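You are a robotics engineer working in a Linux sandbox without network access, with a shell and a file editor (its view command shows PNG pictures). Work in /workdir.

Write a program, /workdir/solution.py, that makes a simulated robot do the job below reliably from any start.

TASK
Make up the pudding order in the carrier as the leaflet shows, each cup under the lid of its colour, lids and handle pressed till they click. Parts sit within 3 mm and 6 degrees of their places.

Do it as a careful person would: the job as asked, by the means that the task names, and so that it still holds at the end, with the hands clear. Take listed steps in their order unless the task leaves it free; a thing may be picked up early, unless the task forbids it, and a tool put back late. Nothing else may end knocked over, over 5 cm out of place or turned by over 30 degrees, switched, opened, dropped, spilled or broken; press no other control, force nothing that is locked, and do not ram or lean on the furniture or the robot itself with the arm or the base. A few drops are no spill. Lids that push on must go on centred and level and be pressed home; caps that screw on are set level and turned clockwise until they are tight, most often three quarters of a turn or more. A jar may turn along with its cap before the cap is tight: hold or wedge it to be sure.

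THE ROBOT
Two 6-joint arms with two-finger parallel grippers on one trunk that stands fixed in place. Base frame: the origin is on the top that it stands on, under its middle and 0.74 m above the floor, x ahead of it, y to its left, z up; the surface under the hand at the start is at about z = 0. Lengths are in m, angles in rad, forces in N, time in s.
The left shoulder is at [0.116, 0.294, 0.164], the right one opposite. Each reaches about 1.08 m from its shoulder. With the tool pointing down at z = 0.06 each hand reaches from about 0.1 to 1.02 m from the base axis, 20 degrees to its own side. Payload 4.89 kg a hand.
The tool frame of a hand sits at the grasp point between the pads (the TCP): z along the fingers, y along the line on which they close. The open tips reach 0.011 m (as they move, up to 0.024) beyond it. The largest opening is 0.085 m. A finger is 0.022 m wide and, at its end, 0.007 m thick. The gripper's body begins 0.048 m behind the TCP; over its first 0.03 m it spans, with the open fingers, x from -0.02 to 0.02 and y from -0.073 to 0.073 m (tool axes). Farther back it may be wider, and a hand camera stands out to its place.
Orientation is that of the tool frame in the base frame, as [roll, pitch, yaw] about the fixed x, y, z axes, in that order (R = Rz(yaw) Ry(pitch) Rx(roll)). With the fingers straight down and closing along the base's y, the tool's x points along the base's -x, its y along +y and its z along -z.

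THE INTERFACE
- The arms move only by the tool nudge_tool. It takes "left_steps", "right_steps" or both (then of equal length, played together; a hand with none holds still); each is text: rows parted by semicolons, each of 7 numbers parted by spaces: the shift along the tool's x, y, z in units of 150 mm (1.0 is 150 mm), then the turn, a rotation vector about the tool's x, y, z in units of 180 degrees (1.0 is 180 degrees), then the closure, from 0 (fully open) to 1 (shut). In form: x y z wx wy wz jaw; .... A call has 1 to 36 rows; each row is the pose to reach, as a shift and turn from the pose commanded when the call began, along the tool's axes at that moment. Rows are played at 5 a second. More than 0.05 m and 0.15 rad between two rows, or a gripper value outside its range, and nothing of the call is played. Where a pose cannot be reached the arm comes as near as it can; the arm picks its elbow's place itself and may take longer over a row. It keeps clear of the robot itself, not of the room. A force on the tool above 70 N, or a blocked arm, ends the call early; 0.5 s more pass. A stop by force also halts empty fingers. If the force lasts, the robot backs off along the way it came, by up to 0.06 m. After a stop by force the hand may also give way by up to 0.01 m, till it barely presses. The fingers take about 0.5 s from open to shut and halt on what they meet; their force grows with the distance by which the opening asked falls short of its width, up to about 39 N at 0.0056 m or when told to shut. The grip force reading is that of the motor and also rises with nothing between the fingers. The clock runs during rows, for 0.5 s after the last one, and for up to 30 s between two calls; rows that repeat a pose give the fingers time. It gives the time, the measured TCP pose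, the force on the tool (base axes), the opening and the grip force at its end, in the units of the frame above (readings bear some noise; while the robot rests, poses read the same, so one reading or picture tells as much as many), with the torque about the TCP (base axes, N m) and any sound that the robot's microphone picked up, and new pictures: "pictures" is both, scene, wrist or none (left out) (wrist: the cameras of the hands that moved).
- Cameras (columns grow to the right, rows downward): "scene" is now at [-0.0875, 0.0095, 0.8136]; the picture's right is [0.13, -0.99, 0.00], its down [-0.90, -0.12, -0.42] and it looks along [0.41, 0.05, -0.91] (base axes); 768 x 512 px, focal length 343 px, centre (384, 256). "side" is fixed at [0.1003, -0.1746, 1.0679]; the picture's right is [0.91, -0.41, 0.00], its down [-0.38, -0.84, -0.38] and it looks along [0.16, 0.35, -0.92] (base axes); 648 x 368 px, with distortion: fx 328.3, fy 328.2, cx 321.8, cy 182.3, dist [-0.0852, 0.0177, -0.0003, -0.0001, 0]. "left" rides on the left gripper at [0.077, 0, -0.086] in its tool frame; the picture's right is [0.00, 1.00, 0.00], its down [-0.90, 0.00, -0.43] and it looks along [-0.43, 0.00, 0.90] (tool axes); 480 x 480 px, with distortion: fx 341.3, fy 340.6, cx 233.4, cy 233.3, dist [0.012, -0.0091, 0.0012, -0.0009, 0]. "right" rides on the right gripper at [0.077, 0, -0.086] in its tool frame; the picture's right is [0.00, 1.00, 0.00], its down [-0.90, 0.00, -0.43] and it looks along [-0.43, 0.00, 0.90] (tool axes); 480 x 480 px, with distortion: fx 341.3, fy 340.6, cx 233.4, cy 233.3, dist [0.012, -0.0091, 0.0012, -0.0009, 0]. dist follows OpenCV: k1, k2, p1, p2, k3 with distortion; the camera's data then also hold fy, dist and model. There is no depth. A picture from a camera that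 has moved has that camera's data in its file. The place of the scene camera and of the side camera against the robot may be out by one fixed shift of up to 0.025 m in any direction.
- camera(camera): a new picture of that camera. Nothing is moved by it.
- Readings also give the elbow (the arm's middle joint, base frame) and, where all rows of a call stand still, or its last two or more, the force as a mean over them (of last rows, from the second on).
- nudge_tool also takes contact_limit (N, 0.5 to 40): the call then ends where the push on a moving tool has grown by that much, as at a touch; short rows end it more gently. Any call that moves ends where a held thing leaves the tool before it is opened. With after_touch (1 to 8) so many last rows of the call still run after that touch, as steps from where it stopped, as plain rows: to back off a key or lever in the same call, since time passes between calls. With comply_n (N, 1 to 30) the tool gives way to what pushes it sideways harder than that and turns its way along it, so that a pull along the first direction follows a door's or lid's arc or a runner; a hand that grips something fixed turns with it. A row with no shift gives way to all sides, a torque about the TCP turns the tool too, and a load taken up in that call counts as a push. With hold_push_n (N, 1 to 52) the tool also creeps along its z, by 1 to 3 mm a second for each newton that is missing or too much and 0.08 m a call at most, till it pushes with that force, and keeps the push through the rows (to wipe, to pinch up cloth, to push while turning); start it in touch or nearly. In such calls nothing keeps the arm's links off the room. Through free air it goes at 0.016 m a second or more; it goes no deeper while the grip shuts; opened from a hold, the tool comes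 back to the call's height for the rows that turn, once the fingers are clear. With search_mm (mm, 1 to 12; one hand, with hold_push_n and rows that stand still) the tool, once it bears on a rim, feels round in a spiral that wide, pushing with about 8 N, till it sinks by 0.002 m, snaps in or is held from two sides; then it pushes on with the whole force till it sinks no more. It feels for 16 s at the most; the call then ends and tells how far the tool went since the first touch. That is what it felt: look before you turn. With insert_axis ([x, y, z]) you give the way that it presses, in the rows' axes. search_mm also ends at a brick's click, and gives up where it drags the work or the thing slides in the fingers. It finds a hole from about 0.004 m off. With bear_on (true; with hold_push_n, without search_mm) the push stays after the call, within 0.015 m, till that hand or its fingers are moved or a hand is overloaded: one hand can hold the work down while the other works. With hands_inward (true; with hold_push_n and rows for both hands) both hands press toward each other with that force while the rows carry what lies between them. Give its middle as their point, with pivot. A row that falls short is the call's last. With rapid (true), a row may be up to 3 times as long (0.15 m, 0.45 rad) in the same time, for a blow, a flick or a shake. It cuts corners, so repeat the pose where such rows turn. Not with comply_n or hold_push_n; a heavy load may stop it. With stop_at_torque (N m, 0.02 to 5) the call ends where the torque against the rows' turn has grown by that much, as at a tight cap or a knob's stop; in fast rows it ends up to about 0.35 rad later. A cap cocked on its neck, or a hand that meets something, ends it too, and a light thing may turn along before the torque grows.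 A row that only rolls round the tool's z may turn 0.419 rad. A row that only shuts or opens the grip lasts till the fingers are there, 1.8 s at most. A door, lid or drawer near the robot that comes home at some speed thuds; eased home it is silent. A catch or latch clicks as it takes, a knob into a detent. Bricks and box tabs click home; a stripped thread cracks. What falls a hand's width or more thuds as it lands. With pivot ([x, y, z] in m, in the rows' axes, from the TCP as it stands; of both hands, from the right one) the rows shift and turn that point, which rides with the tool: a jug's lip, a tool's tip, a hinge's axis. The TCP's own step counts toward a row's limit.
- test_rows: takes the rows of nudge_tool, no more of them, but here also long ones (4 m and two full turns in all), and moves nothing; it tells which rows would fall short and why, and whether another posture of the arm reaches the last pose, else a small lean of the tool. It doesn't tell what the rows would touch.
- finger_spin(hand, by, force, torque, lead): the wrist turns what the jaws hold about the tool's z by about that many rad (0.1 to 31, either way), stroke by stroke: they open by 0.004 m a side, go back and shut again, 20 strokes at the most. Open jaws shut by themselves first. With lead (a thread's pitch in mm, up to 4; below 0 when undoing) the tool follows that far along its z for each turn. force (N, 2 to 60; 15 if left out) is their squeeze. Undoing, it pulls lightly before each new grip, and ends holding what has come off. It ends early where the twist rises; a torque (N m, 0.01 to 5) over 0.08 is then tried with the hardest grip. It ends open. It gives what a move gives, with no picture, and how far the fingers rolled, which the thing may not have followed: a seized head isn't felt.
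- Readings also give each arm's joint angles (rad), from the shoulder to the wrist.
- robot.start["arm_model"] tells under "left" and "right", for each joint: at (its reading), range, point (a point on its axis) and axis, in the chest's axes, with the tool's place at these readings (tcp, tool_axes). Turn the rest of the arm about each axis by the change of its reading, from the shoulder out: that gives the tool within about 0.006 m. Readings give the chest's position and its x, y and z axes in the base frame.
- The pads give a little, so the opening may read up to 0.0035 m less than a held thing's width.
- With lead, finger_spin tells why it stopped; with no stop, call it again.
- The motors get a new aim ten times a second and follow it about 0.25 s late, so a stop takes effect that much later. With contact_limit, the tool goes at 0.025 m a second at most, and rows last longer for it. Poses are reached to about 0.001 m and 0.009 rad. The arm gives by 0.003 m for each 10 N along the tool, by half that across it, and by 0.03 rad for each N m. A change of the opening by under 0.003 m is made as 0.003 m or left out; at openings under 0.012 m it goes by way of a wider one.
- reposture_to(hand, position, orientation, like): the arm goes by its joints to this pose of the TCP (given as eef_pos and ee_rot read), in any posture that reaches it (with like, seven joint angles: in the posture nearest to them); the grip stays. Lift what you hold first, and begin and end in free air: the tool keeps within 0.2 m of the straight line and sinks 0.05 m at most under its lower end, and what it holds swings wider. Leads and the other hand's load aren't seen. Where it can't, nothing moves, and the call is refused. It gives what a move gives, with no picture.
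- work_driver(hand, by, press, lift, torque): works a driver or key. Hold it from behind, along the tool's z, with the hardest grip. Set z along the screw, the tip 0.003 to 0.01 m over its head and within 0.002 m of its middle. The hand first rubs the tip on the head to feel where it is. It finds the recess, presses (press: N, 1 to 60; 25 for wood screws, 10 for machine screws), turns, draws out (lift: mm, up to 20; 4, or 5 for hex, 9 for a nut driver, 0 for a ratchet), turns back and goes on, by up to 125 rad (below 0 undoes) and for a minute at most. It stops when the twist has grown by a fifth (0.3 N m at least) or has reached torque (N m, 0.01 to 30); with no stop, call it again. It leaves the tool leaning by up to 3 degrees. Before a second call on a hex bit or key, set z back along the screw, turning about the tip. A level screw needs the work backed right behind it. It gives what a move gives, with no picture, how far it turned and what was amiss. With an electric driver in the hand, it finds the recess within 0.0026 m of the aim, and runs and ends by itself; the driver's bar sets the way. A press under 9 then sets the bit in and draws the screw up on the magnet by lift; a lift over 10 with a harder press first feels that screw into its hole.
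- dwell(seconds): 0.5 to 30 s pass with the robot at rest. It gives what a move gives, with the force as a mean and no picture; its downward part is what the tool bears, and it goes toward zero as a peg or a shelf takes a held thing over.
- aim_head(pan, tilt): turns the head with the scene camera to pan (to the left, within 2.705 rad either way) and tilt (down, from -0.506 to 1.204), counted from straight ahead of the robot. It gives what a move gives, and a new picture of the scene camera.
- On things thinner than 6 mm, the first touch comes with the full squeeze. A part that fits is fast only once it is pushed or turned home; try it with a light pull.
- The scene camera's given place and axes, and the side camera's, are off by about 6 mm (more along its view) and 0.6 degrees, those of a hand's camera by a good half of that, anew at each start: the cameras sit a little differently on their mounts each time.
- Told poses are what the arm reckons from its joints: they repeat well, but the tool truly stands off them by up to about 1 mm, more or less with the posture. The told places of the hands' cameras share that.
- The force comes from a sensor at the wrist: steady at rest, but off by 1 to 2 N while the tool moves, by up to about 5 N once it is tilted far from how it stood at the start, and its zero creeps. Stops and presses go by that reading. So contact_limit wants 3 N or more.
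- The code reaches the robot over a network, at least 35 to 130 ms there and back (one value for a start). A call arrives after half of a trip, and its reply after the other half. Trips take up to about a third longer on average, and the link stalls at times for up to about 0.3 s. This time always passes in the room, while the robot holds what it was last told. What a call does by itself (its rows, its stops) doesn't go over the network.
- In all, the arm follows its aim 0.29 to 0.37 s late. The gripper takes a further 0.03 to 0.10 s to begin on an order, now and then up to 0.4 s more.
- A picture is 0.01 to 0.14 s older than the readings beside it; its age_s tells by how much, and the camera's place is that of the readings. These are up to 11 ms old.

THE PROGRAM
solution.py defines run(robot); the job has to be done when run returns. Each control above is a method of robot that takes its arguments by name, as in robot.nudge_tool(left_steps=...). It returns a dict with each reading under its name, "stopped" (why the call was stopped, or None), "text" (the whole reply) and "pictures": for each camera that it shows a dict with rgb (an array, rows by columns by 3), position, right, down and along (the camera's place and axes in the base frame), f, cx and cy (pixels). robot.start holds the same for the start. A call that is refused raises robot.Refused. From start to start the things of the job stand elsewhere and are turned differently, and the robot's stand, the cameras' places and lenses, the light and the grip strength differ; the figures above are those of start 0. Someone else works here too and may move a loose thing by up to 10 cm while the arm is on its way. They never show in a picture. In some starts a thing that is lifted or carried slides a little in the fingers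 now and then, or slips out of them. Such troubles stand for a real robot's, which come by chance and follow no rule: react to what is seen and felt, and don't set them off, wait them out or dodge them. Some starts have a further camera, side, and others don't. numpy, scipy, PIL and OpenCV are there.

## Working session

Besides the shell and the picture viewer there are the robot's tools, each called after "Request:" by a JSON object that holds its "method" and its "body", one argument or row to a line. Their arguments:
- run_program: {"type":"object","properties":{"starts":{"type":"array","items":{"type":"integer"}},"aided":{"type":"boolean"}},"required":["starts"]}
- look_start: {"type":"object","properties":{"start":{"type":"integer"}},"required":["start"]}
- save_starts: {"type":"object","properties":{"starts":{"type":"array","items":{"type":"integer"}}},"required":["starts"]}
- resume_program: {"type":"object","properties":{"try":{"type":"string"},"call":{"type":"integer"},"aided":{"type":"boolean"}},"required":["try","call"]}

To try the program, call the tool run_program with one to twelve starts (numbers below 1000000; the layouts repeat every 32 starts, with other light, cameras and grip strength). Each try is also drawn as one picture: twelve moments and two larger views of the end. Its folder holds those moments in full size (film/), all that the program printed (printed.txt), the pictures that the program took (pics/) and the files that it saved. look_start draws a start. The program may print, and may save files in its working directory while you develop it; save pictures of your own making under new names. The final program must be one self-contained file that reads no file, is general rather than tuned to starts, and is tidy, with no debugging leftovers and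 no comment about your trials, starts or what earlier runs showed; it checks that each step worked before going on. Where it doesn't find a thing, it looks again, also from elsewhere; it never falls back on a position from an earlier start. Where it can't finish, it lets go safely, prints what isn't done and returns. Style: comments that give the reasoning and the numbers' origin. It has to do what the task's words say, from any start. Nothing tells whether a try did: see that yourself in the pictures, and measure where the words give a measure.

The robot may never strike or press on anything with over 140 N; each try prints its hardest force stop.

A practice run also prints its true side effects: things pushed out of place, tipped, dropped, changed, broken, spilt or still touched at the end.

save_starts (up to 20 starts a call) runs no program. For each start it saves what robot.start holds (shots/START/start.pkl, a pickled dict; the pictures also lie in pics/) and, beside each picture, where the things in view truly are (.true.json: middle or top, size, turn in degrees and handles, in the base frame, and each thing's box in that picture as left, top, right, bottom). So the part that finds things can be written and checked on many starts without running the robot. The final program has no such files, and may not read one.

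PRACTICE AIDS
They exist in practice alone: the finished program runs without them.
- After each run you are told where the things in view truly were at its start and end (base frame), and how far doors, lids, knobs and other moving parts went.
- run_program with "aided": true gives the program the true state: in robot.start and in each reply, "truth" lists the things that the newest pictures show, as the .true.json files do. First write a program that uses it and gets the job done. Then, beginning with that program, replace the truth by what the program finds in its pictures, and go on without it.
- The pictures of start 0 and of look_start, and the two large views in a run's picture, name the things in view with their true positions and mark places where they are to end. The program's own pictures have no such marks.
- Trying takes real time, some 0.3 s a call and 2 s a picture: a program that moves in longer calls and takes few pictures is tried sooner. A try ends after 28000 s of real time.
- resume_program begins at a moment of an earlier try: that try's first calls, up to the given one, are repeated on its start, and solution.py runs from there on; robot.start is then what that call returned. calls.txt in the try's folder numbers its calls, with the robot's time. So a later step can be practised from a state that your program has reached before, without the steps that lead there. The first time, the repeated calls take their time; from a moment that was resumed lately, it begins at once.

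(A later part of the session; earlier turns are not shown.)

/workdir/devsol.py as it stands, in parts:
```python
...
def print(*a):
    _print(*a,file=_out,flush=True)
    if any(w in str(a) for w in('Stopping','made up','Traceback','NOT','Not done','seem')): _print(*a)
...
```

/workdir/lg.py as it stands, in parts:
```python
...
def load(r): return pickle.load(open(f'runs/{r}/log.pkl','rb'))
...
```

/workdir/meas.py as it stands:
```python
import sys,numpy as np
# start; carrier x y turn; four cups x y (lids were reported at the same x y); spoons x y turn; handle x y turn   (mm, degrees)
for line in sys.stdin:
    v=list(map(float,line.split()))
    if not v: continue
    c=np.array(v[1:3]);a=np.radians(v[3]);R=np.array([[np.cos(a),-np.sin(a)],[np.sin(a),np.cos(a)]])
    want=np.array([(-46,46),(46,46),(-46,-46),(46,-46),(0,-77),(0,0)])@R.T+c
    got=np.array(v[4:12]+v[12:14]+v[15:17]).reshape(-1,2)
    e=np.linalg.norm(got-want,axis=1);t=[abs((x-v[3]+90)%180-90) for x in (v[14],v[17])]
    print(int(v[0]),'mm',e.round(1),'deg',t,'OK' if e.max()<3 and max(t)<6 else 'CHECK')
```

View /workdir/runs/032_start274/film.png

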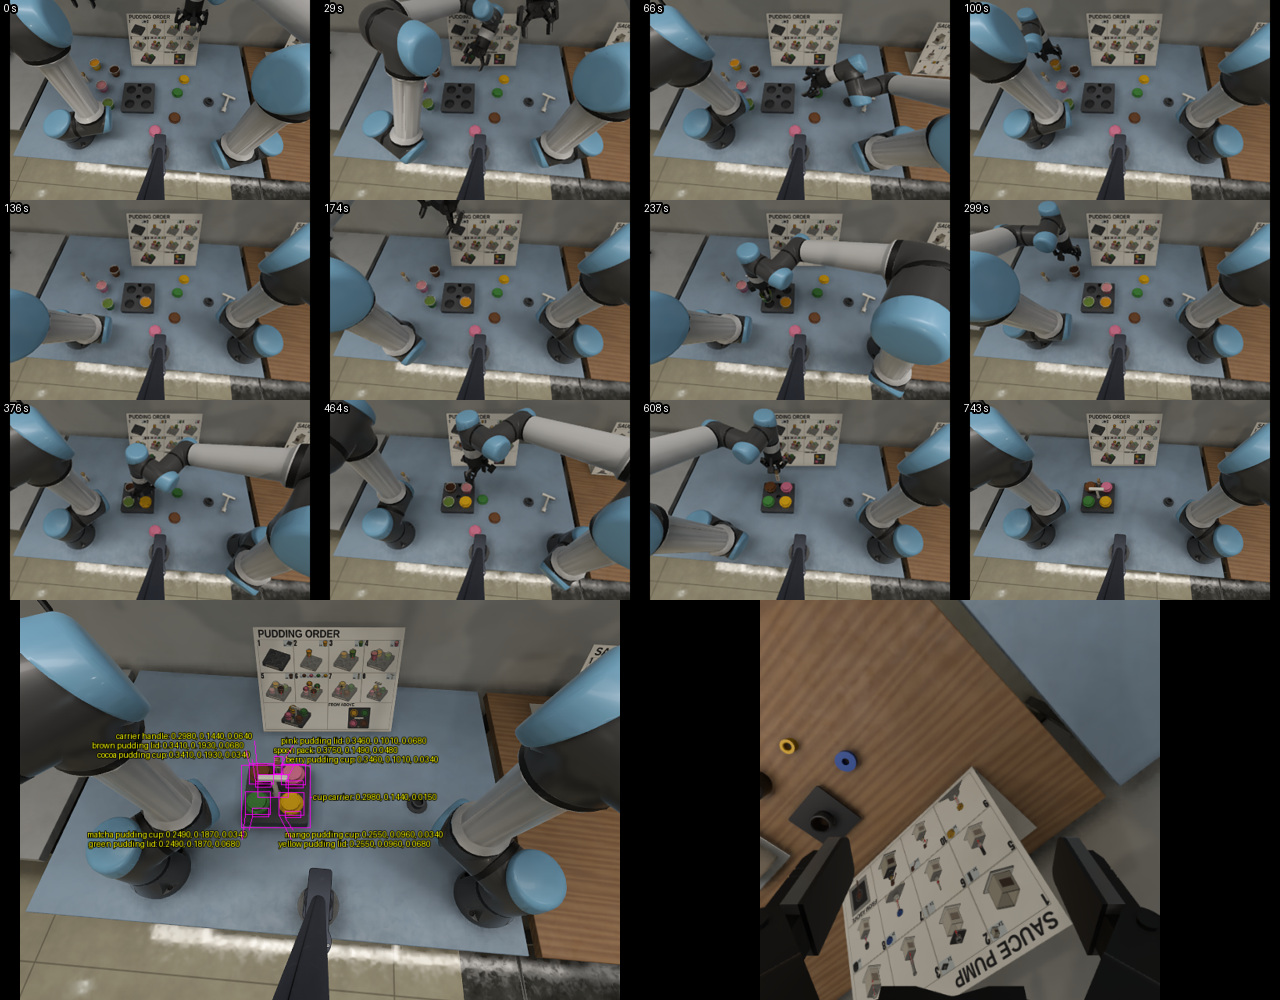

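Request:
{"method": "run_program", "body": {
  "starts": [283,284,285,286,287,288,289,290,291,292,293],
  "aided": false
}}

```text
start 283: the program ran to its end; ended at 783 s after 375 calls; force stops 0; side effects: none; picture: runs/033_start283/film.png
truly, at the start (base frame, m): cup carrier middle [0.254, 0.004, 0.015], turned -94.0 degrees; mango pudding cup middle [0.362, 0.463, 0.03], turned -140.0 degrees; matcha pudding cup middle [0.243, 0.164, 0.03], turned 95.0 degrees; berry pudding cup middle [0.432, 0.12, 0.03], turned 83.0 degrees; cocoa pudding cup middle [0.171, 0.259, 0.03], turned 2.0 degrees; spoon pack middle [0.245, 0.365, 0.044], turned -109.0 degrees; yellow pudding lid middle [0.174, -0.205, 0.008], turned 29.0 degrees; green pudding lid middle [0.395, -0.157, 0.008], turned -67.0 degrees; pink pudding lid middle [0.056, -0.267, 0.008], turned -132.0 degrees; brown pudding lid middle [0.478, -0.305, 0.008], turned -159.0 degrees; carrier handle middle [0.287, -0.422, 0.011], turned 132.0 degrees; order leaflet middle [0.603, -0.017, 0.133], turned -88.0 degrees; handle holder middle [0.26, -0.365, 0.01], turned 90.0 degrees
truly, at the end (base frame, m): cup carrier middle [0.255, 0.006, 0.015], turned -94.0 degrees; mango pudding cup middle [0.305, 0.049, 0.034], turned -144.0 degrees; matcha pudding cup middle [0.297, -0.043, 0.034], turned 76.0 degrees; berry pudding cup middle [0.213, 0.055, 0.034], turned 149.0 degrees; cocoa pudding cup middle [0.206, -0.037, 0.034], turned 145.0 degrees; spoon pack middle [0.178, 0.01, 0.048], turned -94.0 degrees; yellow pudding lid middle [0.305, 0.049, 0.068], turned 120.0 degrees; green pudding lid middle [0.297, -0.043, 0.068], turned -135.0 degrees; pink pudding lid middle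 [0.213, 0.055, 0.068], turned 90.0 degrees; brown pudding lid middle [0.206, -0.037, 0.068], turned 52.0 degrees; carrier handle middle [0.255, 0.006, 0.064], turned -94.0 degrees
Trying again: the green cup slipped out of the right hand.
Trying again: the spoon pack is not where it was.
The order is made up.

start 284: the program ran to its end; ended at 801 s after 398 calls; force stops 0; side effects: none; picture: runs/033_start284/film.png
truly, at the start (base frame, m): cup carrier middle [0.351, 0.108, 0.015], turned 1.0 degrees; mango pudding cup middle [0.133, 0.237, 0.03], turned 144.0 degrees; matcha pudding cup middle [0.243, 0.319, 0.03], turned 66.0 degrees; berry pudding cup middle [0.116, 0.003, 0.03], turned 79.0 degrees; cocoa pudding cup middle [0.353, 0.336, 0.03], turned 106.0 degrees; spoon pack middle [0.371, 0.426, 0.044], turned -112.0 degrees; yellow pudding lid middle [0.469, -0.266, 0.008], turned 68.0 degrees; green pudding lid middle [0.143, -0.106, 0.008], turned -178.0 degrees; pink pudding lid middle [0.288, -0.112, 0.008], turned -59.0 degrees; brown pudding lid middle [0.422, -0.075, 0.008], turned -128.0 degrees; carrier handle middle [0.207, -0.265, 0.011], turned -73.0 degrees; order leaflet middle [0.638, 0.094, 0.133], turned -96.0 degrees
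truly, at the end (base frame, m): cup carrier middle [0.352, 0.108, 0.015], turned 1.0 degrees; mango pudding cup middle [0.305, 0.154, 0.034], turned -165.0 degrees; matcha pudding cup middle [0.397, 0.154, 0.034], turned 46.0 degrees; berry pudding cup middle [0.306, 0.06, 0.034], turned 5.0 degrees; cocoa pudding cup middle [0.398, 0.062, 0.034], turned 129.0 degrees; spoon pack middle [0.352, 0.031, 0.048], turned -179.0 degrees; yellow pudding lid middle [0.305, 0.154, 0.068], turned -175.0 degrees; green pudding lid middle [0.397, 0.154, 0.068], turned -71.0 degrees; pink pudding lid middle [0.306, 0.06, 0.068], turned -123.0 degrees; brown pudding lid middle [0.398, 0.062, 0.068], turned -124.0 degrees; carrier handle middle [0.352, 0.108, 0.064], turned 0.0 degrees
Trying again: the pink cup slipped out of the left hand.
Trying again: the brown cup slipped out of the left hand.
Trying again: the brown cup slipped out of the left hand.
The order is made up.

start 285: the program ran to its end; ended at 626 s after 322 calls; force stops 0; side effects: none; picture: runs/033_start285/film.png
truly, at the start (base frame, m): cup carrier middle [0.351, 0.024, 0.015], turned -98.0 degrees; mango pudding cup middle [0.418, 0.244, 0.03], turned 132.0 degrees; matcha pudding cup middle [0.298, 0.51, 0.03], turned 10.0 degrees; berry pudding cup middle [0.117, 0.006, 0.03], turned -56.0 degrees; cocoa pudding cup middle [0.162, 0.236, 0.03], turned -87.0 degrees; spoon pack middle [0.269, 0.333, 0.044], turned -98.0 degrees; yellow pudding lid middle [0.442, -0.42, 0.008], turned -4.0 degrees; green pudding lid middle [0.323, -0.463, 0.008], turned 26.0 degrees; pink pudding lid middle [0.306, -0.215, 0.008], turned 72.0 degrees; brown pudding lid middle [0.41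, -0.179, 0.008], turned -67.0 degrees; carrier handle middle [0.197, -0.259, 0.011], turned -1.0 degrees; order leaflet middle [0.613, -0.035, 0.133], turned -86.0 degrees; handle holder middle [0.31, -0.365, 0.01], turned 90.0 degrees
truly, at the end (base frame, m): cup carrier middle [0.351, 0.025, 0.015], turned -98.0 degrees; mango pudding cup middle [0.403, 0.065, 0.034], turned 155.0 degrees; matcha pudding cup middle [0.391, -0.026, 0.034], turned -76.0 degrees; berry pudding cup middle [0.311, 0.077, 0.034], turned 10.0 degrees; cocoa pudding cup middle [0.3, -0.014, 0.034], turned 38.0 degrees; spoon pack middle [0.276, 0.036, 0.048], turned 82.0 degrees; yellow pudding lid middle [0.403, 0.065, 0.068], turned 59.0 degrees; green pudding lid middle [0.391, -0.026, 0.068], turned 33.0 degrees; pink pudding lid middle [0.311, 0.077, 0.068], turned 173.0 degrees; brown pudding lid middle [0.3, -0.014, 0.068], turned 119.0 degrees; carrier handle middle [0.351, 0.025, 0.064], turned 83.0 degrees
The order is made up.

start 286: the program ran to its end; ended at 758 s after 378 calls; force stops 0; side effects: none; picture: runs/033_start286/film.png
truly, at the start (base frame, m): cup carrier middle [0.213, 0.015, 0.015], turned -90.0 degrees; mango pudding cup middle [0.145, 0.246, 0.03], turned -51.0 degrees; matcha pudding cup middle [0.308, 0.192, 0.03], turned -167.0 degrees; berry pudding cup middle [0.432, 0.206, 0.03], turned -11.0 degrees; cocoa pudding cup middle [0.42, 0.299, 0.03], turned -113.0 degrees; spoon pack middle [0.341, 0.35, 0.044], turned -64.0 degrees; yellow pudding lid middle [0.458, -0.336, 0.008], turned -127.0 degrees; green pudding lid middle [0.404, -0.191, 0.008], turned 93.0 degrees; pink pudding lid middle [0.186,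 -0.387, 0.008], turned 28.0 degrees; brown pudding lid middle [0.107, -0.242, 0.008], turned 179.0 degrees; carrier handle middle [0.289, -0.198, 0.011], turned 17.0 degrees; order leaflet middle [0.617, -0.035, 0.133], turned -84.0 degrees; handle holder middle [0.31, -0.365, 0.01], turned 90.0 degrees
truly, at the end (base frame, m): cup carrier middle [0.215, 0.017, 0.015], turned -90.0 degrees; mango pudding cup middle [0.262, 0.063, 0.034], turned -80.0 degrees; matcha pudding cup middle [0.261, -0.029, 0.034], turned 167.0 degrees; berry pudding cup middle [0.17, 0.063, 0.034], turned 134.0 degrees; cocoa pudding cup middle [0.17, -0.029, 0.034], turned 135.0 degrees; spoon pack middle [0.138, 0.017, 0.048], turned 90.0 degrees; yellow pudding lid middle [0.262, 0.063, 0.068], turned -63.0 degrees; green pudding lid middle [0.261, -0.029, 0.068], turned 47.0 degrees; pink pudding lid middle [0.17, 0.063, 0.068], turned 163.0 degrees; brown pudding lid middle [0.17, -0.029, 0.068], turned 123.0 degrees; carrier handle middle [0.215, 0.017, 0.064], turned -91.0 degrees
Trying again: the pink cup slipped out of the left hand.
Trying again: the pink lid is not where it was.
The order is made up.

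start 287: the program ran to its end; ended at 631 s after 320 calls; force stops 0; side effects: none; picture: runs/033_start287/film.png
truly, at the start (base frame, m): cup carrier middle [0.315, 0.01, 0.015], turned -90.0 degrees; mango pudding cup middle [0.126, 0.033, 0.03], turned 148.0 degrees; matcha pudding cup middle [0.407, 0.474, 0.03], turned -40.0 degrees; berry pudding cup middle [0.468, 0.225, 0.03], turned 21.0 degrees; cocoa pudding cup middle [0.345, 0.157, 0.03], turned 68.0 degrees; spoon pack middle [0.43, 0.383, 0.044], turned -77.0 degrees; yellow pudding lid middle [0.472, -0.284, 0.008], turned 77.0 degrees; green pudding lid middle [0.27, -0.234, 0.008], turned -16.0 degrees; pink pudding lid middle [0.171, -0.303, 0.008], turned 163.0 degrees; brown pudding lid middle [0.447, -0.147, 0.008], turned -118.0 degrees; carrier handle middle [0.33, -0.477, 0.011], turned 67.0 degrees; order leaflet middle [0.638, -0.033, 0.133], turned -92.0 degrees; handle holder middle [0.31, -0.365, 0.01], turned 90.0 degrees
truly, at the end (base frame, m): cup carrier middle [0.316, 0.01, 0.015], turned -90.0 degrees; mango pudding cup middle [0.362, 0.056, 0.034], turned 121.0 degrees; matcha pudding cup middle [0.362, -0.035, 0.034], turned -128.0 degrees; berry pudding cup middle [0.269, 0.056, 0.034], turned -173.0 degrees; cocoa pudding cup middle [0.271, -0.036, 0.034], turned -9.0 degrees; spoon pack middle [0.239, 0.011, 0.048], turned 90.0 degrees; yellow pudding lid middle [0.362, 0.056, 0.068], turned 127.0 degrees; green pudding lid middle [0.362, -0.035, 0.068], turned -5.0 degrees; pink pudding lid middle [0.269, 0.056, 0.068], turned 41.0 degrees; brown pudding lid middle [0.271, -0.036, 0.068], turned 111.0 degrees; carrier handle middle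 [0.316, 0.01, 0.064], turned -90.0 degrees
The order is made up.

start 288: the program ran to its end; ended at 621 s after 315 calls; force stops 0; side effects: none; picture: runs/033_start288/film.png
truly, at the start (base frame, m): cup carrier middle [0.342, 0.109, 0.015], turned -101.0 degrees; mango pudding cup middle [0.227, 0.289, 0.03], turned -114.0 degrees; matcha pudding cup middle [0.21, 0.386, 0.03], turned -25.0 degrees; berry pudding cup middle [0.396, 0.391, 0.03], turned 23.0 degrees; cocoa pudding cup middle [0.415, 0.282, 0.03], turned -80.0 degrees; spoon pack middle [0.195, 0.497, 0.044], turned -105.0 degrees; yellow pudding lid middle [0.136, 0.049, 0.008], turned 157.0 degrees; green pudding lid middle [0.282, -0.085, 0.008], turned -108.0 degrees; pink pudding lid middle [0.166, -0.083, 0.008], turned -124.0 degrees; brown pudding lid middle [0.15, -0.288, 0.008], turned 41.0 degrees; carrier handle middle [0.413, -0.156, 0.011], turned 179.0 degrees; order leaflet middle [0.603, 0.113, 0.133], turned -82.0 degrees; handle holder middle [0.31, -0.265, 0.01], turned 90.0 degrees
truly, at the end (base frame, m): cup carrier middle [0.343, 0.107, 0.015], turned -101.0 degrees; mango pudding cup middle [0.397, 0.144, 0.034], turned -147.0 degrees; matcha pudding cup middle [0.379, 0.055, 0.034], turned 175.0 degrees; berry pudding cup middle [0.305, 0.162, 0.034], turned 117.0 degrees; cocoa pudding cup middle [0.289, 0.071, 0.034], turned 153.0 degrees; spoon pack middle [0.266, 0.122, 0.048], turned 79.0 degrees; yellow pudding lid middle [0.397, 0.144, 0.068], turned -154.0 degrees; green pudding lid middle [0.379, 0.055, 0.068], turned -96.0 degrees; pink pudding lid middle [0.305, 0.162, 0.068], turned -48.0 degrees; brown pudding lid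 middle [0.289, 0.071, 0.068], turned -12.0 degrees; carrier handle middle [0.343, 0.107, 0.064], turned 79.0 degrees
The order is made up.

start 289: the program ran to its end; ended at 779 s after 379 calls; force stops 0; side effects: none; picture: runs/033_start289/film.png
truly, at the start (base frame, m): cup carrier middle [0.372, 0.102, 0.015], turned -14.0 degrees; mango pudding cup middle [0.284, 0.4, 0.03], turned 69.0 degrees; matcha pudding cup middle [0.432, 0.371, 0.03], turned -111.0 degrees; berry pudding cup middle [0.283, 0.27, 0.03], turned -80.0 degrees; cocoa pudding cup middle [0.255, 0.554, 0.03], turned -139.0 degrees; spoon pack middle [0.185, 0.407, 0.044], turned -83.0 degrees; yellow pudding lid middle [0.233, -0.374, 0.008], turned -151.0 degrees; green pudding lid middle [0.283, -0.073, 0.008], turned 91.0 degrees; pink pudding lid middle [0.178, -0.243, 0.008], turned -154.0 degrees; brown pudding lid middle [0.165, 0.04, 0.008], turned -117.0 degrees; carrier handle middle [0.507, -0.198, 0.011], turned -153.0 degrees; order leaflet middle [0.606, 0.188, 0.133], turned -92.0 degrees; handle holder middle [0.31, -0.265, 0.01], turned 90.0 degrees
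truly, at the end (base frame, m): cup carrier middle [0.372, 0.1, 0.015], turned -14.0 degrees; mango pudding cup middle [0.339, 0.157, 0.034], turned 108.0 degrees; matcha pudding cup middle [0.429, 0.134, 0.034], turned -111.0 degrees; berry pudding cup middle [0.315, 0.067, 0.034], turned 52.0 degrees; cocoa pudding cup middle [0.405, 0.044, 0.034], turned 171.0 degrees; spoon pack middle [0.353, 0.026, 0.048], turned 166.0 degrees; yellow pudding lid middle [0.339, 0.157, 0.068], turned 36.0 degrees; green pudding lid middle [0.429, 0.134, 0.068], turned 167.0 degrees; pink pudding lid middle [0.315, 0.067, 0.068], turned 119.0 degrees; brown pudding lid middle [0.405, 0.044, 0.068], turned -116.0 degrees; carrier handle middle [0.372, 0.1, 0.064], turned -15.0 degrees
Trying again: the pink cup slipped out of the right hand.
Trying again: the pink lid is not where it was.
The order is made up.

start 290: the program ran to its end; ended at 653 s after 326 calls; force stops 0; side effects: none; picture: runs/033_start290/film.png
truly, at the start (base frame, m): cup carrier middle [0.182, 0.102, 0.015], turned -10.0 degrees; matcha pudding cup middle [0.432, 0.24, 0.03], turned -42.0 degrees; berry pudding cup middle [0.44, 0.089, 0.03], turned 84.0 degrees; cocoa pudding cup middle [0.061, 0.267, 0.03], turned -147.0 degrees; spoon pack middle [0.428, 0.365, 0.044], turned -115.0 degrees; yellow pudding lid middle [0.364, -0.157, 0.008], turned 110.0 degrees; green pudding lid middle [0.255, -0.06, 0.008], turned 90.0 degrees; pink pudding lid middle [0.217, -0.201, 0.008], turned -172.0 degrees; brown pudding lid middle [0.358, -0.004, 0.008], turned 164.0 degrees; carrier handle middle [0.249, -0.314, 0.011], turned -93.0 degrees; order leaflet middle [0.652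, 0.088, 0.133], turned -93.0 degrees; handle holder middle [0.31, -0.265, 0.01], turned 90.0 degrees
truly, at the end (base frame, m): cup carrier middle [0.182, 0.102, 0.015], turned -10.0 degrees; mango pudding cup middle [0.144, 0.154, 0.034], turned -28.0 degrees; matcha pudding cup middle [0.234, 0.139, 0.034], turned -36.0 degrees; berry pudding cup middle [0.128, 0.064, 0.034], turned -15.0 degrees; cocoa pudding cup middle [0.219, 0.05, 0.034], turned 101.0 degrees; spoon pack middle [0.169, 0.026, 0.048], turned 171.0 degrees; yellow pudding lid middle [0.144, 0.154, 0.068], turned -169.0 degrees; green pudding lid middle [0.234, 0.139, 0.068], turned 94.0 degrees; pink pudding lid middle [0.128, 0.064, 0.068], turned 120.0 degrees; brown pudding lid middle [0.219, 0.05, 0.068], turned 152.0 degrees; carrier handle middle [0.182, 0.102, 0.064], turned -9.0 degrees
The order is made up.

start 291: the program ran to its end; ended at 712 s after 354 calls; force stops 0; side effects: none; picture: runs/033_start291/film.png
truly, at the start (base frame, m): cup carrier middle [0.209, 0.149, 0.015], turned 73.0 degrees; mango pudding cup middle [0.407, 0.116, 0.03], turned -104.0 degrees; matcha pudding cup middle [0.198, 0.393, 0.03], turned -79.0 degrees; berry pudding cup middle [0.358, 0.338, 0.03], turned -18.0 degrees; cocoa pudding cup middle [0.463, 0.424, 0.03], turned -158.0 degrees; spoon pack middle [0.305, 0.439, 0.044], turned -95.0 degrees; yellow pudding lid middle [0.423, -0.169, 0.008], turned -154.0 degrees; green pudding lid middle [0.205, -0.054, 0.008], turned -5.0 degrees; pink pudding lid middle [0.209, -0.215, 0.008], turned 66.0 degrees; brown pudding lid middle [0.38, -0.043, 0.008], turned 66.0 degrees; carrier handle middle [0.128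, -0.191, 0.012], turned 126.0 degrees; order leaflet middle [0.613, 0.142, 0.133], turned -90.0 degrees; handle holder middle [0.31, -0.265, 0.01], turned 90.0 degrees
truly, at the end (base frame, m): cup carrier middle [0.21, 0.148, 0.015], turned 73.0 degrees; mango pudding cup middle [0.153, 0.117, 0.034], turned 142.0 degrees; matcha pudding cup middle [0.179, 0.205, 0.034], turned -112.0 degrees; berry pudding cup middle [0.243, 0.091, 0.034], turned -83.0 degrees; cocoa pudding cup middle [0.267, 0.179, 0.034], turned -178.0 degrees; spoon pack middle [0.285, 0.127, 0.048], turned 73.0 degrees; yellow pudding lid middle [0.153, 0.117, 0.068], turned 17.0 degrees; green pudding lid middle [0.179, 0.205, 0.068], turned 62.0 degrees; pink pudding lid middle [0.243, 0.091, 0.068], turned 83.0 degrees; brown pudding lid middle [0.267, 0.179, 0.068], turned 119.0 degrees; carrier handle middle [0.21, 0.148, 0.064], turned -106.0 degrees
Trying again: the fingers met something on the way to the brown cup.
The order is made up.

start 292: the program ran to its end; ended at 655 s after 312 calls; force stops 0; side effects: none; picture: runs/033_start292/film.png
truly, at the start (base frame, m): cup carrier middle [0.342, -0.065, 0.015], turned -98.0 degrees; mango pudding cup middle [0.11, 0.275, 0.03], turned -50.0 degrees; matcha pudding cup middle [0.43, 0.094, 0.03], turned -178.0 degrees; berry pudding cup middle [0.38, 0.228, 0.03], turned -53.0 degrees; cocoa pudding cup middle [0.275, 0.095, 0.03], turned -13.0 degrees; spoon pack middle [0.294, 0.285, 0.044], turned -88.0 degrees; yellow pudding lid middle [0.345, -0.268, 0.008], turned 59.0 degrees; green pudding lid middle [0.152, -0.177, 0.008], turned 154.0 degrees; pink pudding lid middle [0.452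, -0.246, 0.008], turned 166.0 degrees; brown pudding lid middle [0.17, -0.335, 0.008], turned -136.0 degrees; carrier handle middle [0.48, -0.462, 0.011], turned 109.0 degrees; order leaflet middle [0.627, -0.102, 0.133], turned -95.0 degrees; handle holder middle [0.31, -0.465, 0.01], turned 90.0 degrees
truly, at the end (base frame, m): cup carrier middle [0.342, -0.063, 0.015], turned -99.0 degrees; mango pudding cup middle [0.394, -0.024, 0.034], turned -94.0 degrees; matcha pudding cup middle [0.379, -0.115, 0.034], turned 155.0 degrees; berry pudding cup middle [0.303, -0.01, 0.034], turned 71.0 degrees; cocoa pudding cup middle [0.289, -0.102, 0.034], turned -106.0 degrees; spoon pack middle [0.266, -0.051, 0.048], turned 81.0 degrees; yellow pudding lid middle [0.394, -0.024, 0.068], turned 87.0 degrees; green pudding lid middle [0.379, -0.115, 0.068], turned 168.0 degrees; pink pudding lid middle [0.303, -0.01, 0.068], turned -71.0 degrees; brown pudding lid middle [0.289, -0.102, 0.068], turned -130.0 degrees; carrier handle middle [0.342, -0.063, 0.064], turned -99.0 degrees
The order is made up.

start 293: the program ran to its end; ended at 685 s after 346 calls; force stops 0; side effects: none; picture: runs/033_start293/film.png
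truly, at the start (base frame, m): cup carrier middle [0.345, 0.127, 0.015], turned 170.0 degrees; mango pudding cup middle [0.118, 0.292, 0.03], turned -82.0 degrees; matcha pudding cup middle [0.319, 0.318, 0.03], turned 162.0 degrees; berry pudding cup middle [0.423, 0.411, 0.03], turned 166.0 degrees; cocoa pudding cup middle [0.363, 0.556, 0.03], turned 96.0 degrees; spoon pack middle [0.442, 0.486, 0.044], turned -70.0 degrees; yellow pudding lid middle [0.145, -0.229, 0.008], turned 168.0 degrees; green pudding lid middle [0.281, -0.053, 0.008], turned -145.0 degrees; pink pudding lid middle [0.537, -0.171, 0.008], turned -88.0 degrees; brown pudding lid middle [0.091, 0.077, 0.008], turned -88.0 degrees; carrier handle middle [0.348, -0.284, 0.011], turned 155.0 degrees; order leaflet middle [0.643, 0.135, 0.133], turned -94.0 degrees; handle holder middle [0.31, -0.265, 0.01], turned 90.0 degrees
truly, at the end (base frame, m): cup carrier middle [0.345, 0.128, 0.015], turned 170.0 degrees; mango pudding cup middle [0.383, 0.075, 0.034], turned 118.0 degrees; matcha pudding cup middle [0.292, 0.09, 0.034], turned -60.0 degrees; berry pudding cup middle [0.399, 0.165, 0.034], turned 158.0 degrees; cocoa pudding cup middle [0.307, 0.181, 0.034], turned 163.0 degrees; spoon pack middle [0.359, 0.204, 0.048], turned -10.0 degrees; yellow pudding lid middle [0.383, 0.075, 0.068], turned -176.0 degrees; green pudding lid middle [0.292, 0.09, 0.068], turned 131.0 degrees; pink pudding lid middle [0.399, 0.165, 0.068], turned -68.0 degrees; brown pudding lid middle [0.307, 0.181, 0.068], turned -152.0 degrees; carrier handle middle [0.345, 0.128, 0.064], turned 170.0 degrees
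The order is made up.
```

```bash
cd /workdir && md5sum solution.py old/solution_final_c8.py && python3 meas.py <<'E'
283 255 6 -94 305 49 297 -43 213 55 206 -37 178 10 -94 255 6 -94
284 352 108 1 305 154 397 154 306 60 398 62 352 31 -179 352 108 0
285 351 25 -98 403 65 391 -26 311 77 300 -14 276 36 82 351 25 83
286 215 17 -90 262 63 261 -29 170 63 170 -29 138 17 90 215 17 -91
287 316 10 -90 362 56 362 -35 269 56 271 -36 239 11 90 316 10 -90
288 343 107 -101 397 144 379 55 305 162 289 71 266 122 79 343 107 79
289 372 100 -14 339 157 429 134 315 67 405 44 353 26 166 372 100 -15
290 182 102 -10 144 154 234 139 128 64 219 50 169 26 171 182 102 -9
291 210 148 73 153 117 179 205 243 91 267 179 285 127 73 210 148 -106
292 342 -63 -99 394 -24 379 -115 303 -10 289 -102 266 -51 81 342 -63 -99
293 345 128 170 383 75 292 90 399 165 307 181 359 204 -10 345 128 170
E
cat runs/033_start291/printed.txt; grep -n -i 'stop\|touch' runs/033_start291/calls.txt | head -40; head -5 runs/033_start291/calls.txt; ls runs/033_start291 runs/033_start291/pics | head -120
```

```text
ad67cf357893d88c8727fdc2c653be9b  solution.py
ad67cf357893d88c8727fdc2c653be9b  old/solution_final_c8.py
283 mm [1.  0.7 0.7 0.3 1.4 0. ] deg [0.0, 0.0] OK
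284 mm [0.8 0.8 1.5 1.1 1.3 0. ] deg [0.0, 1.0] OK
285 mm [0.9 1.3 0.9 1.  1.3 0. ] deg [0.0, 1.0] OK
286 mm [1. 0. 1. 1. 0. 0.] deg [0.0, 1.0] OK
287 mm [0. 1. 1. 1. 1. 0.] deg [0.0, 0.0] OK
288 mm [0.6 2.  1.9 0.4 1.4 0. ] deg [0.0, 0.0] OK
289 mm [1.3 1.3 1.3 0.6 0.8 0. ] deg [0.0, 1.0] OK
290 mm [1.5 1.3 1.  1.3 0.4 0. ] deg [1.0, 1.0] OK
291 mm [0.6 0.6 2.5 0.6 2.  0. ] deg [0.0, 1.0] OK
292 mm [1.  1.4 0.8 0.8 0.1 0. ] deg [0.0, 0.0] OK
293 mm [0.7 0.7 0.8 0.7 0.7 0. ] deg [0.0, 0.0] OK
Trying again: the fingers met something on the way to the brown cup.
The order is made up.
1 4.0 s nudge_tool
2 8.3 s nudge_tool
3 8.3 s camera
4 11.5 s nudge_tool
5 11.5 s camera
runs/033_start291:
calls.txt
film
film.png
pics
printed.txt
solution.py

runs/033_start291/pics:
000_left.json
000_left.png
000_right.json
000_right.png
000_scene.json
000_scene.png
000_side.json
000_side.png
004_left.json
004_left.png
006_left.json
006_left.png
009_left.json
009_left.png
011_right.json
011_right.png
014_right.json
014_right.png
016_right.json
016_right.png
019_left.json
019_left.png
021_left.json
021_left.png
024_left.json
024_left.png
028_right.json
028_right.png
031_right.json
031_right.png
033_right.json
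033_right.png
036_left.json
036_left.png
041_left.json
041_left.png
045_left.json
045_left.png
048_left.json
048_left.png
052_right.json
052_right.png
055_right.json
055_right.png
059_right.json
059_right.png
063_right.json
063_right.png
067_left.json
067_left.png
071_left.json
071_left.png
081_left.json
081_left.png
083_left.json
083_left.png
093_left.json
093_left.png
099_right.json
099_right.png
101_right.json
101_right.png
109_right.json
109_right.png
111_right.json
111_right.png
121_right.json
121_right.png
125_left.json
125_left.png
128_left.json
128_left.png
136_left.json
136_left.png
138_left.json
138_left.png
148_left.json
148_left.png
151_left.json
151_left.png
154_left.json
154_left.png
163_left.json
163_left.png
165_left.json
165_left.png
167_left.json
167_left.png
170_right.json
170_right.png
172_right.json
172_right.png
174_right.json
174_right.png
176_left.json
176_left.png
179_left.json
179_left.png
182_left.json
182_left.png
185_left.json
185_left.png
188_left.json
188_left.png
195_left.json
195_left.png
198_left.json
198_left.png
207_left.json
207_left.png
211_right.json
```

View /workdir/runs/033_start291/film.png

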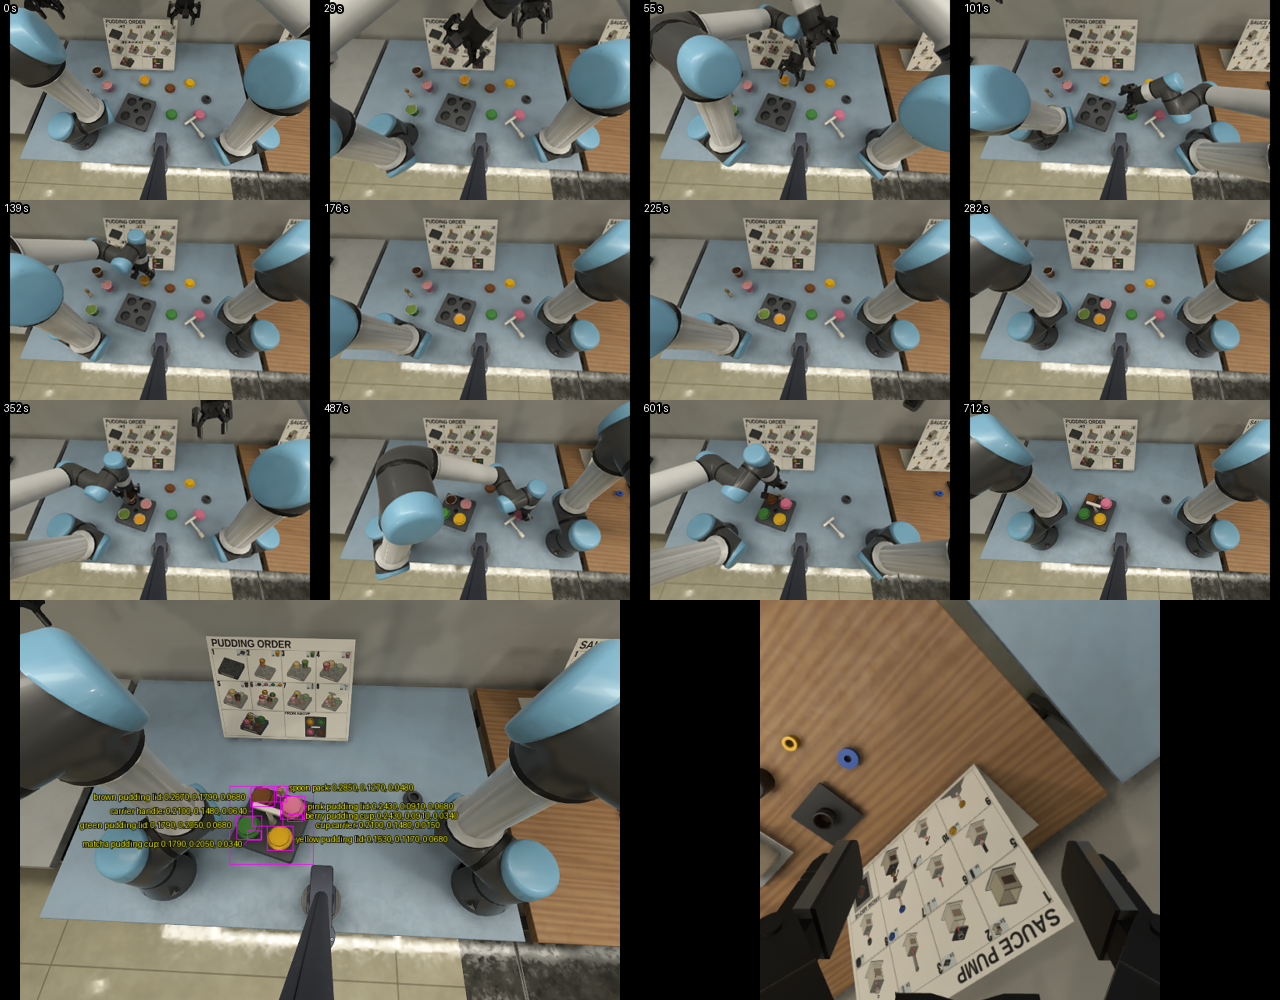

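```bash
cd /workdir && sed -n 140,200p runs/033_start291/calls.txt | tr '\n' ';'; python3 - <<'E'
from PIL import Image, ImageDraw
import json
names=['148_left','151_left','154_left','163_left','165_left','185_left','188_left','195_left']
im=Image.new('RGB',(4*400,2*400))
for i,n in enumerate(names):
    p=Image.open(f'runs/033_start291/pics/{n}.png').convert('RGB').resize((400,400))
    ImageDraw.Draw(p).text((5,5),n,fill=(255,255,0))
    im.paste(p,((i%4)*400,(i//4)*400))
    j=json.load(open(f'runs/033_start291/pics/{n}.json'))
    print(n,j.get('position'))
im.save('v/c8_291.png')
E
```

```text
140 301.4 s nudge_tool;141 301.5 s camera;142 304.1 s nudge_tool;143 304.1 s camera;144 309.4 s nudge_tool;145 309.4 s camera;146 315.4 s nudge_tool;147 315.5 s camera;148 321.1 s nudge_tool;149 325.6 s nudge_tool;150 325.6 s camera;151 333.8 s nudge_tool;152 334.0 s camera;153 335.8 s nudge_tool;154 336.9 s nudge_tool;155 337.0 s camera;156 338.5 s nudge_tool;157 341.9 s nudge_tool;158 343.6 s nudge_tool;159 345.5 s nudge_tool;160 346.7 s nudge_tool;161 350.4 s nudge_tool;162 350.5 s camera;163 352.4 s nudge_tool;164 352.4 s camera;165 354.1 s nudge_tool;166 355.2 s nudge_tool;167 359.3 s nudge_tool;168 360.6 s nudge_tool;169 362.1 s nudge_tool;170 363.2 s nudge_tool;171 364.7 s nudge_tool;172 366.6 s nudge_tool;173 366.6 s camera;174 372.7 s nudge_tool;175 376.2 s nudge_tool;176 376.3 s camera;177 378.1 s nudge_tool;178 378.1 s camera;179 379.7 s nudge_tool;180 383.0 s nudge_tool;181 384.5 s nudge_tool;182 386.4 s nudge_tool;183 392.0 s nudge_tool;184 393.5 s nudge_tool;185 393.6 s camera;186 395.5 s nudge_tool;187 395.5 s camera;188 397.2 s nudge_tool;189 399.1 s nudge_tool;190 400.4 s nudge_tool;191 401.8 s nudge_tool;192 403.1 s nudge_tool;193 404.4 s nudge_tool;194 405.7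 s nudge_tool;195 406.8 s nudge_tool;196 408.3 s nudge_tool;197 410.2 s nudge_tool;198 411.3 s nudge_tool;199 411.4 s camera;200 415.6 s nudge_tool;148_left [0.1885, 0.147, 0.235]
151_left [0.3888, 0.4027, 0.234]
154_left [0.3895, 0.4065, 0.1778]
163_left [0.3171, 0.145, 0.5452]
165_left [0.3448, 0.2462, 0.5467]
185_left [0.3945, 0.442, 0.2351]
188_left [0.3944, 0.4422, 0.177]
195_left [0.1937, 0.1625, 0.2356]
```

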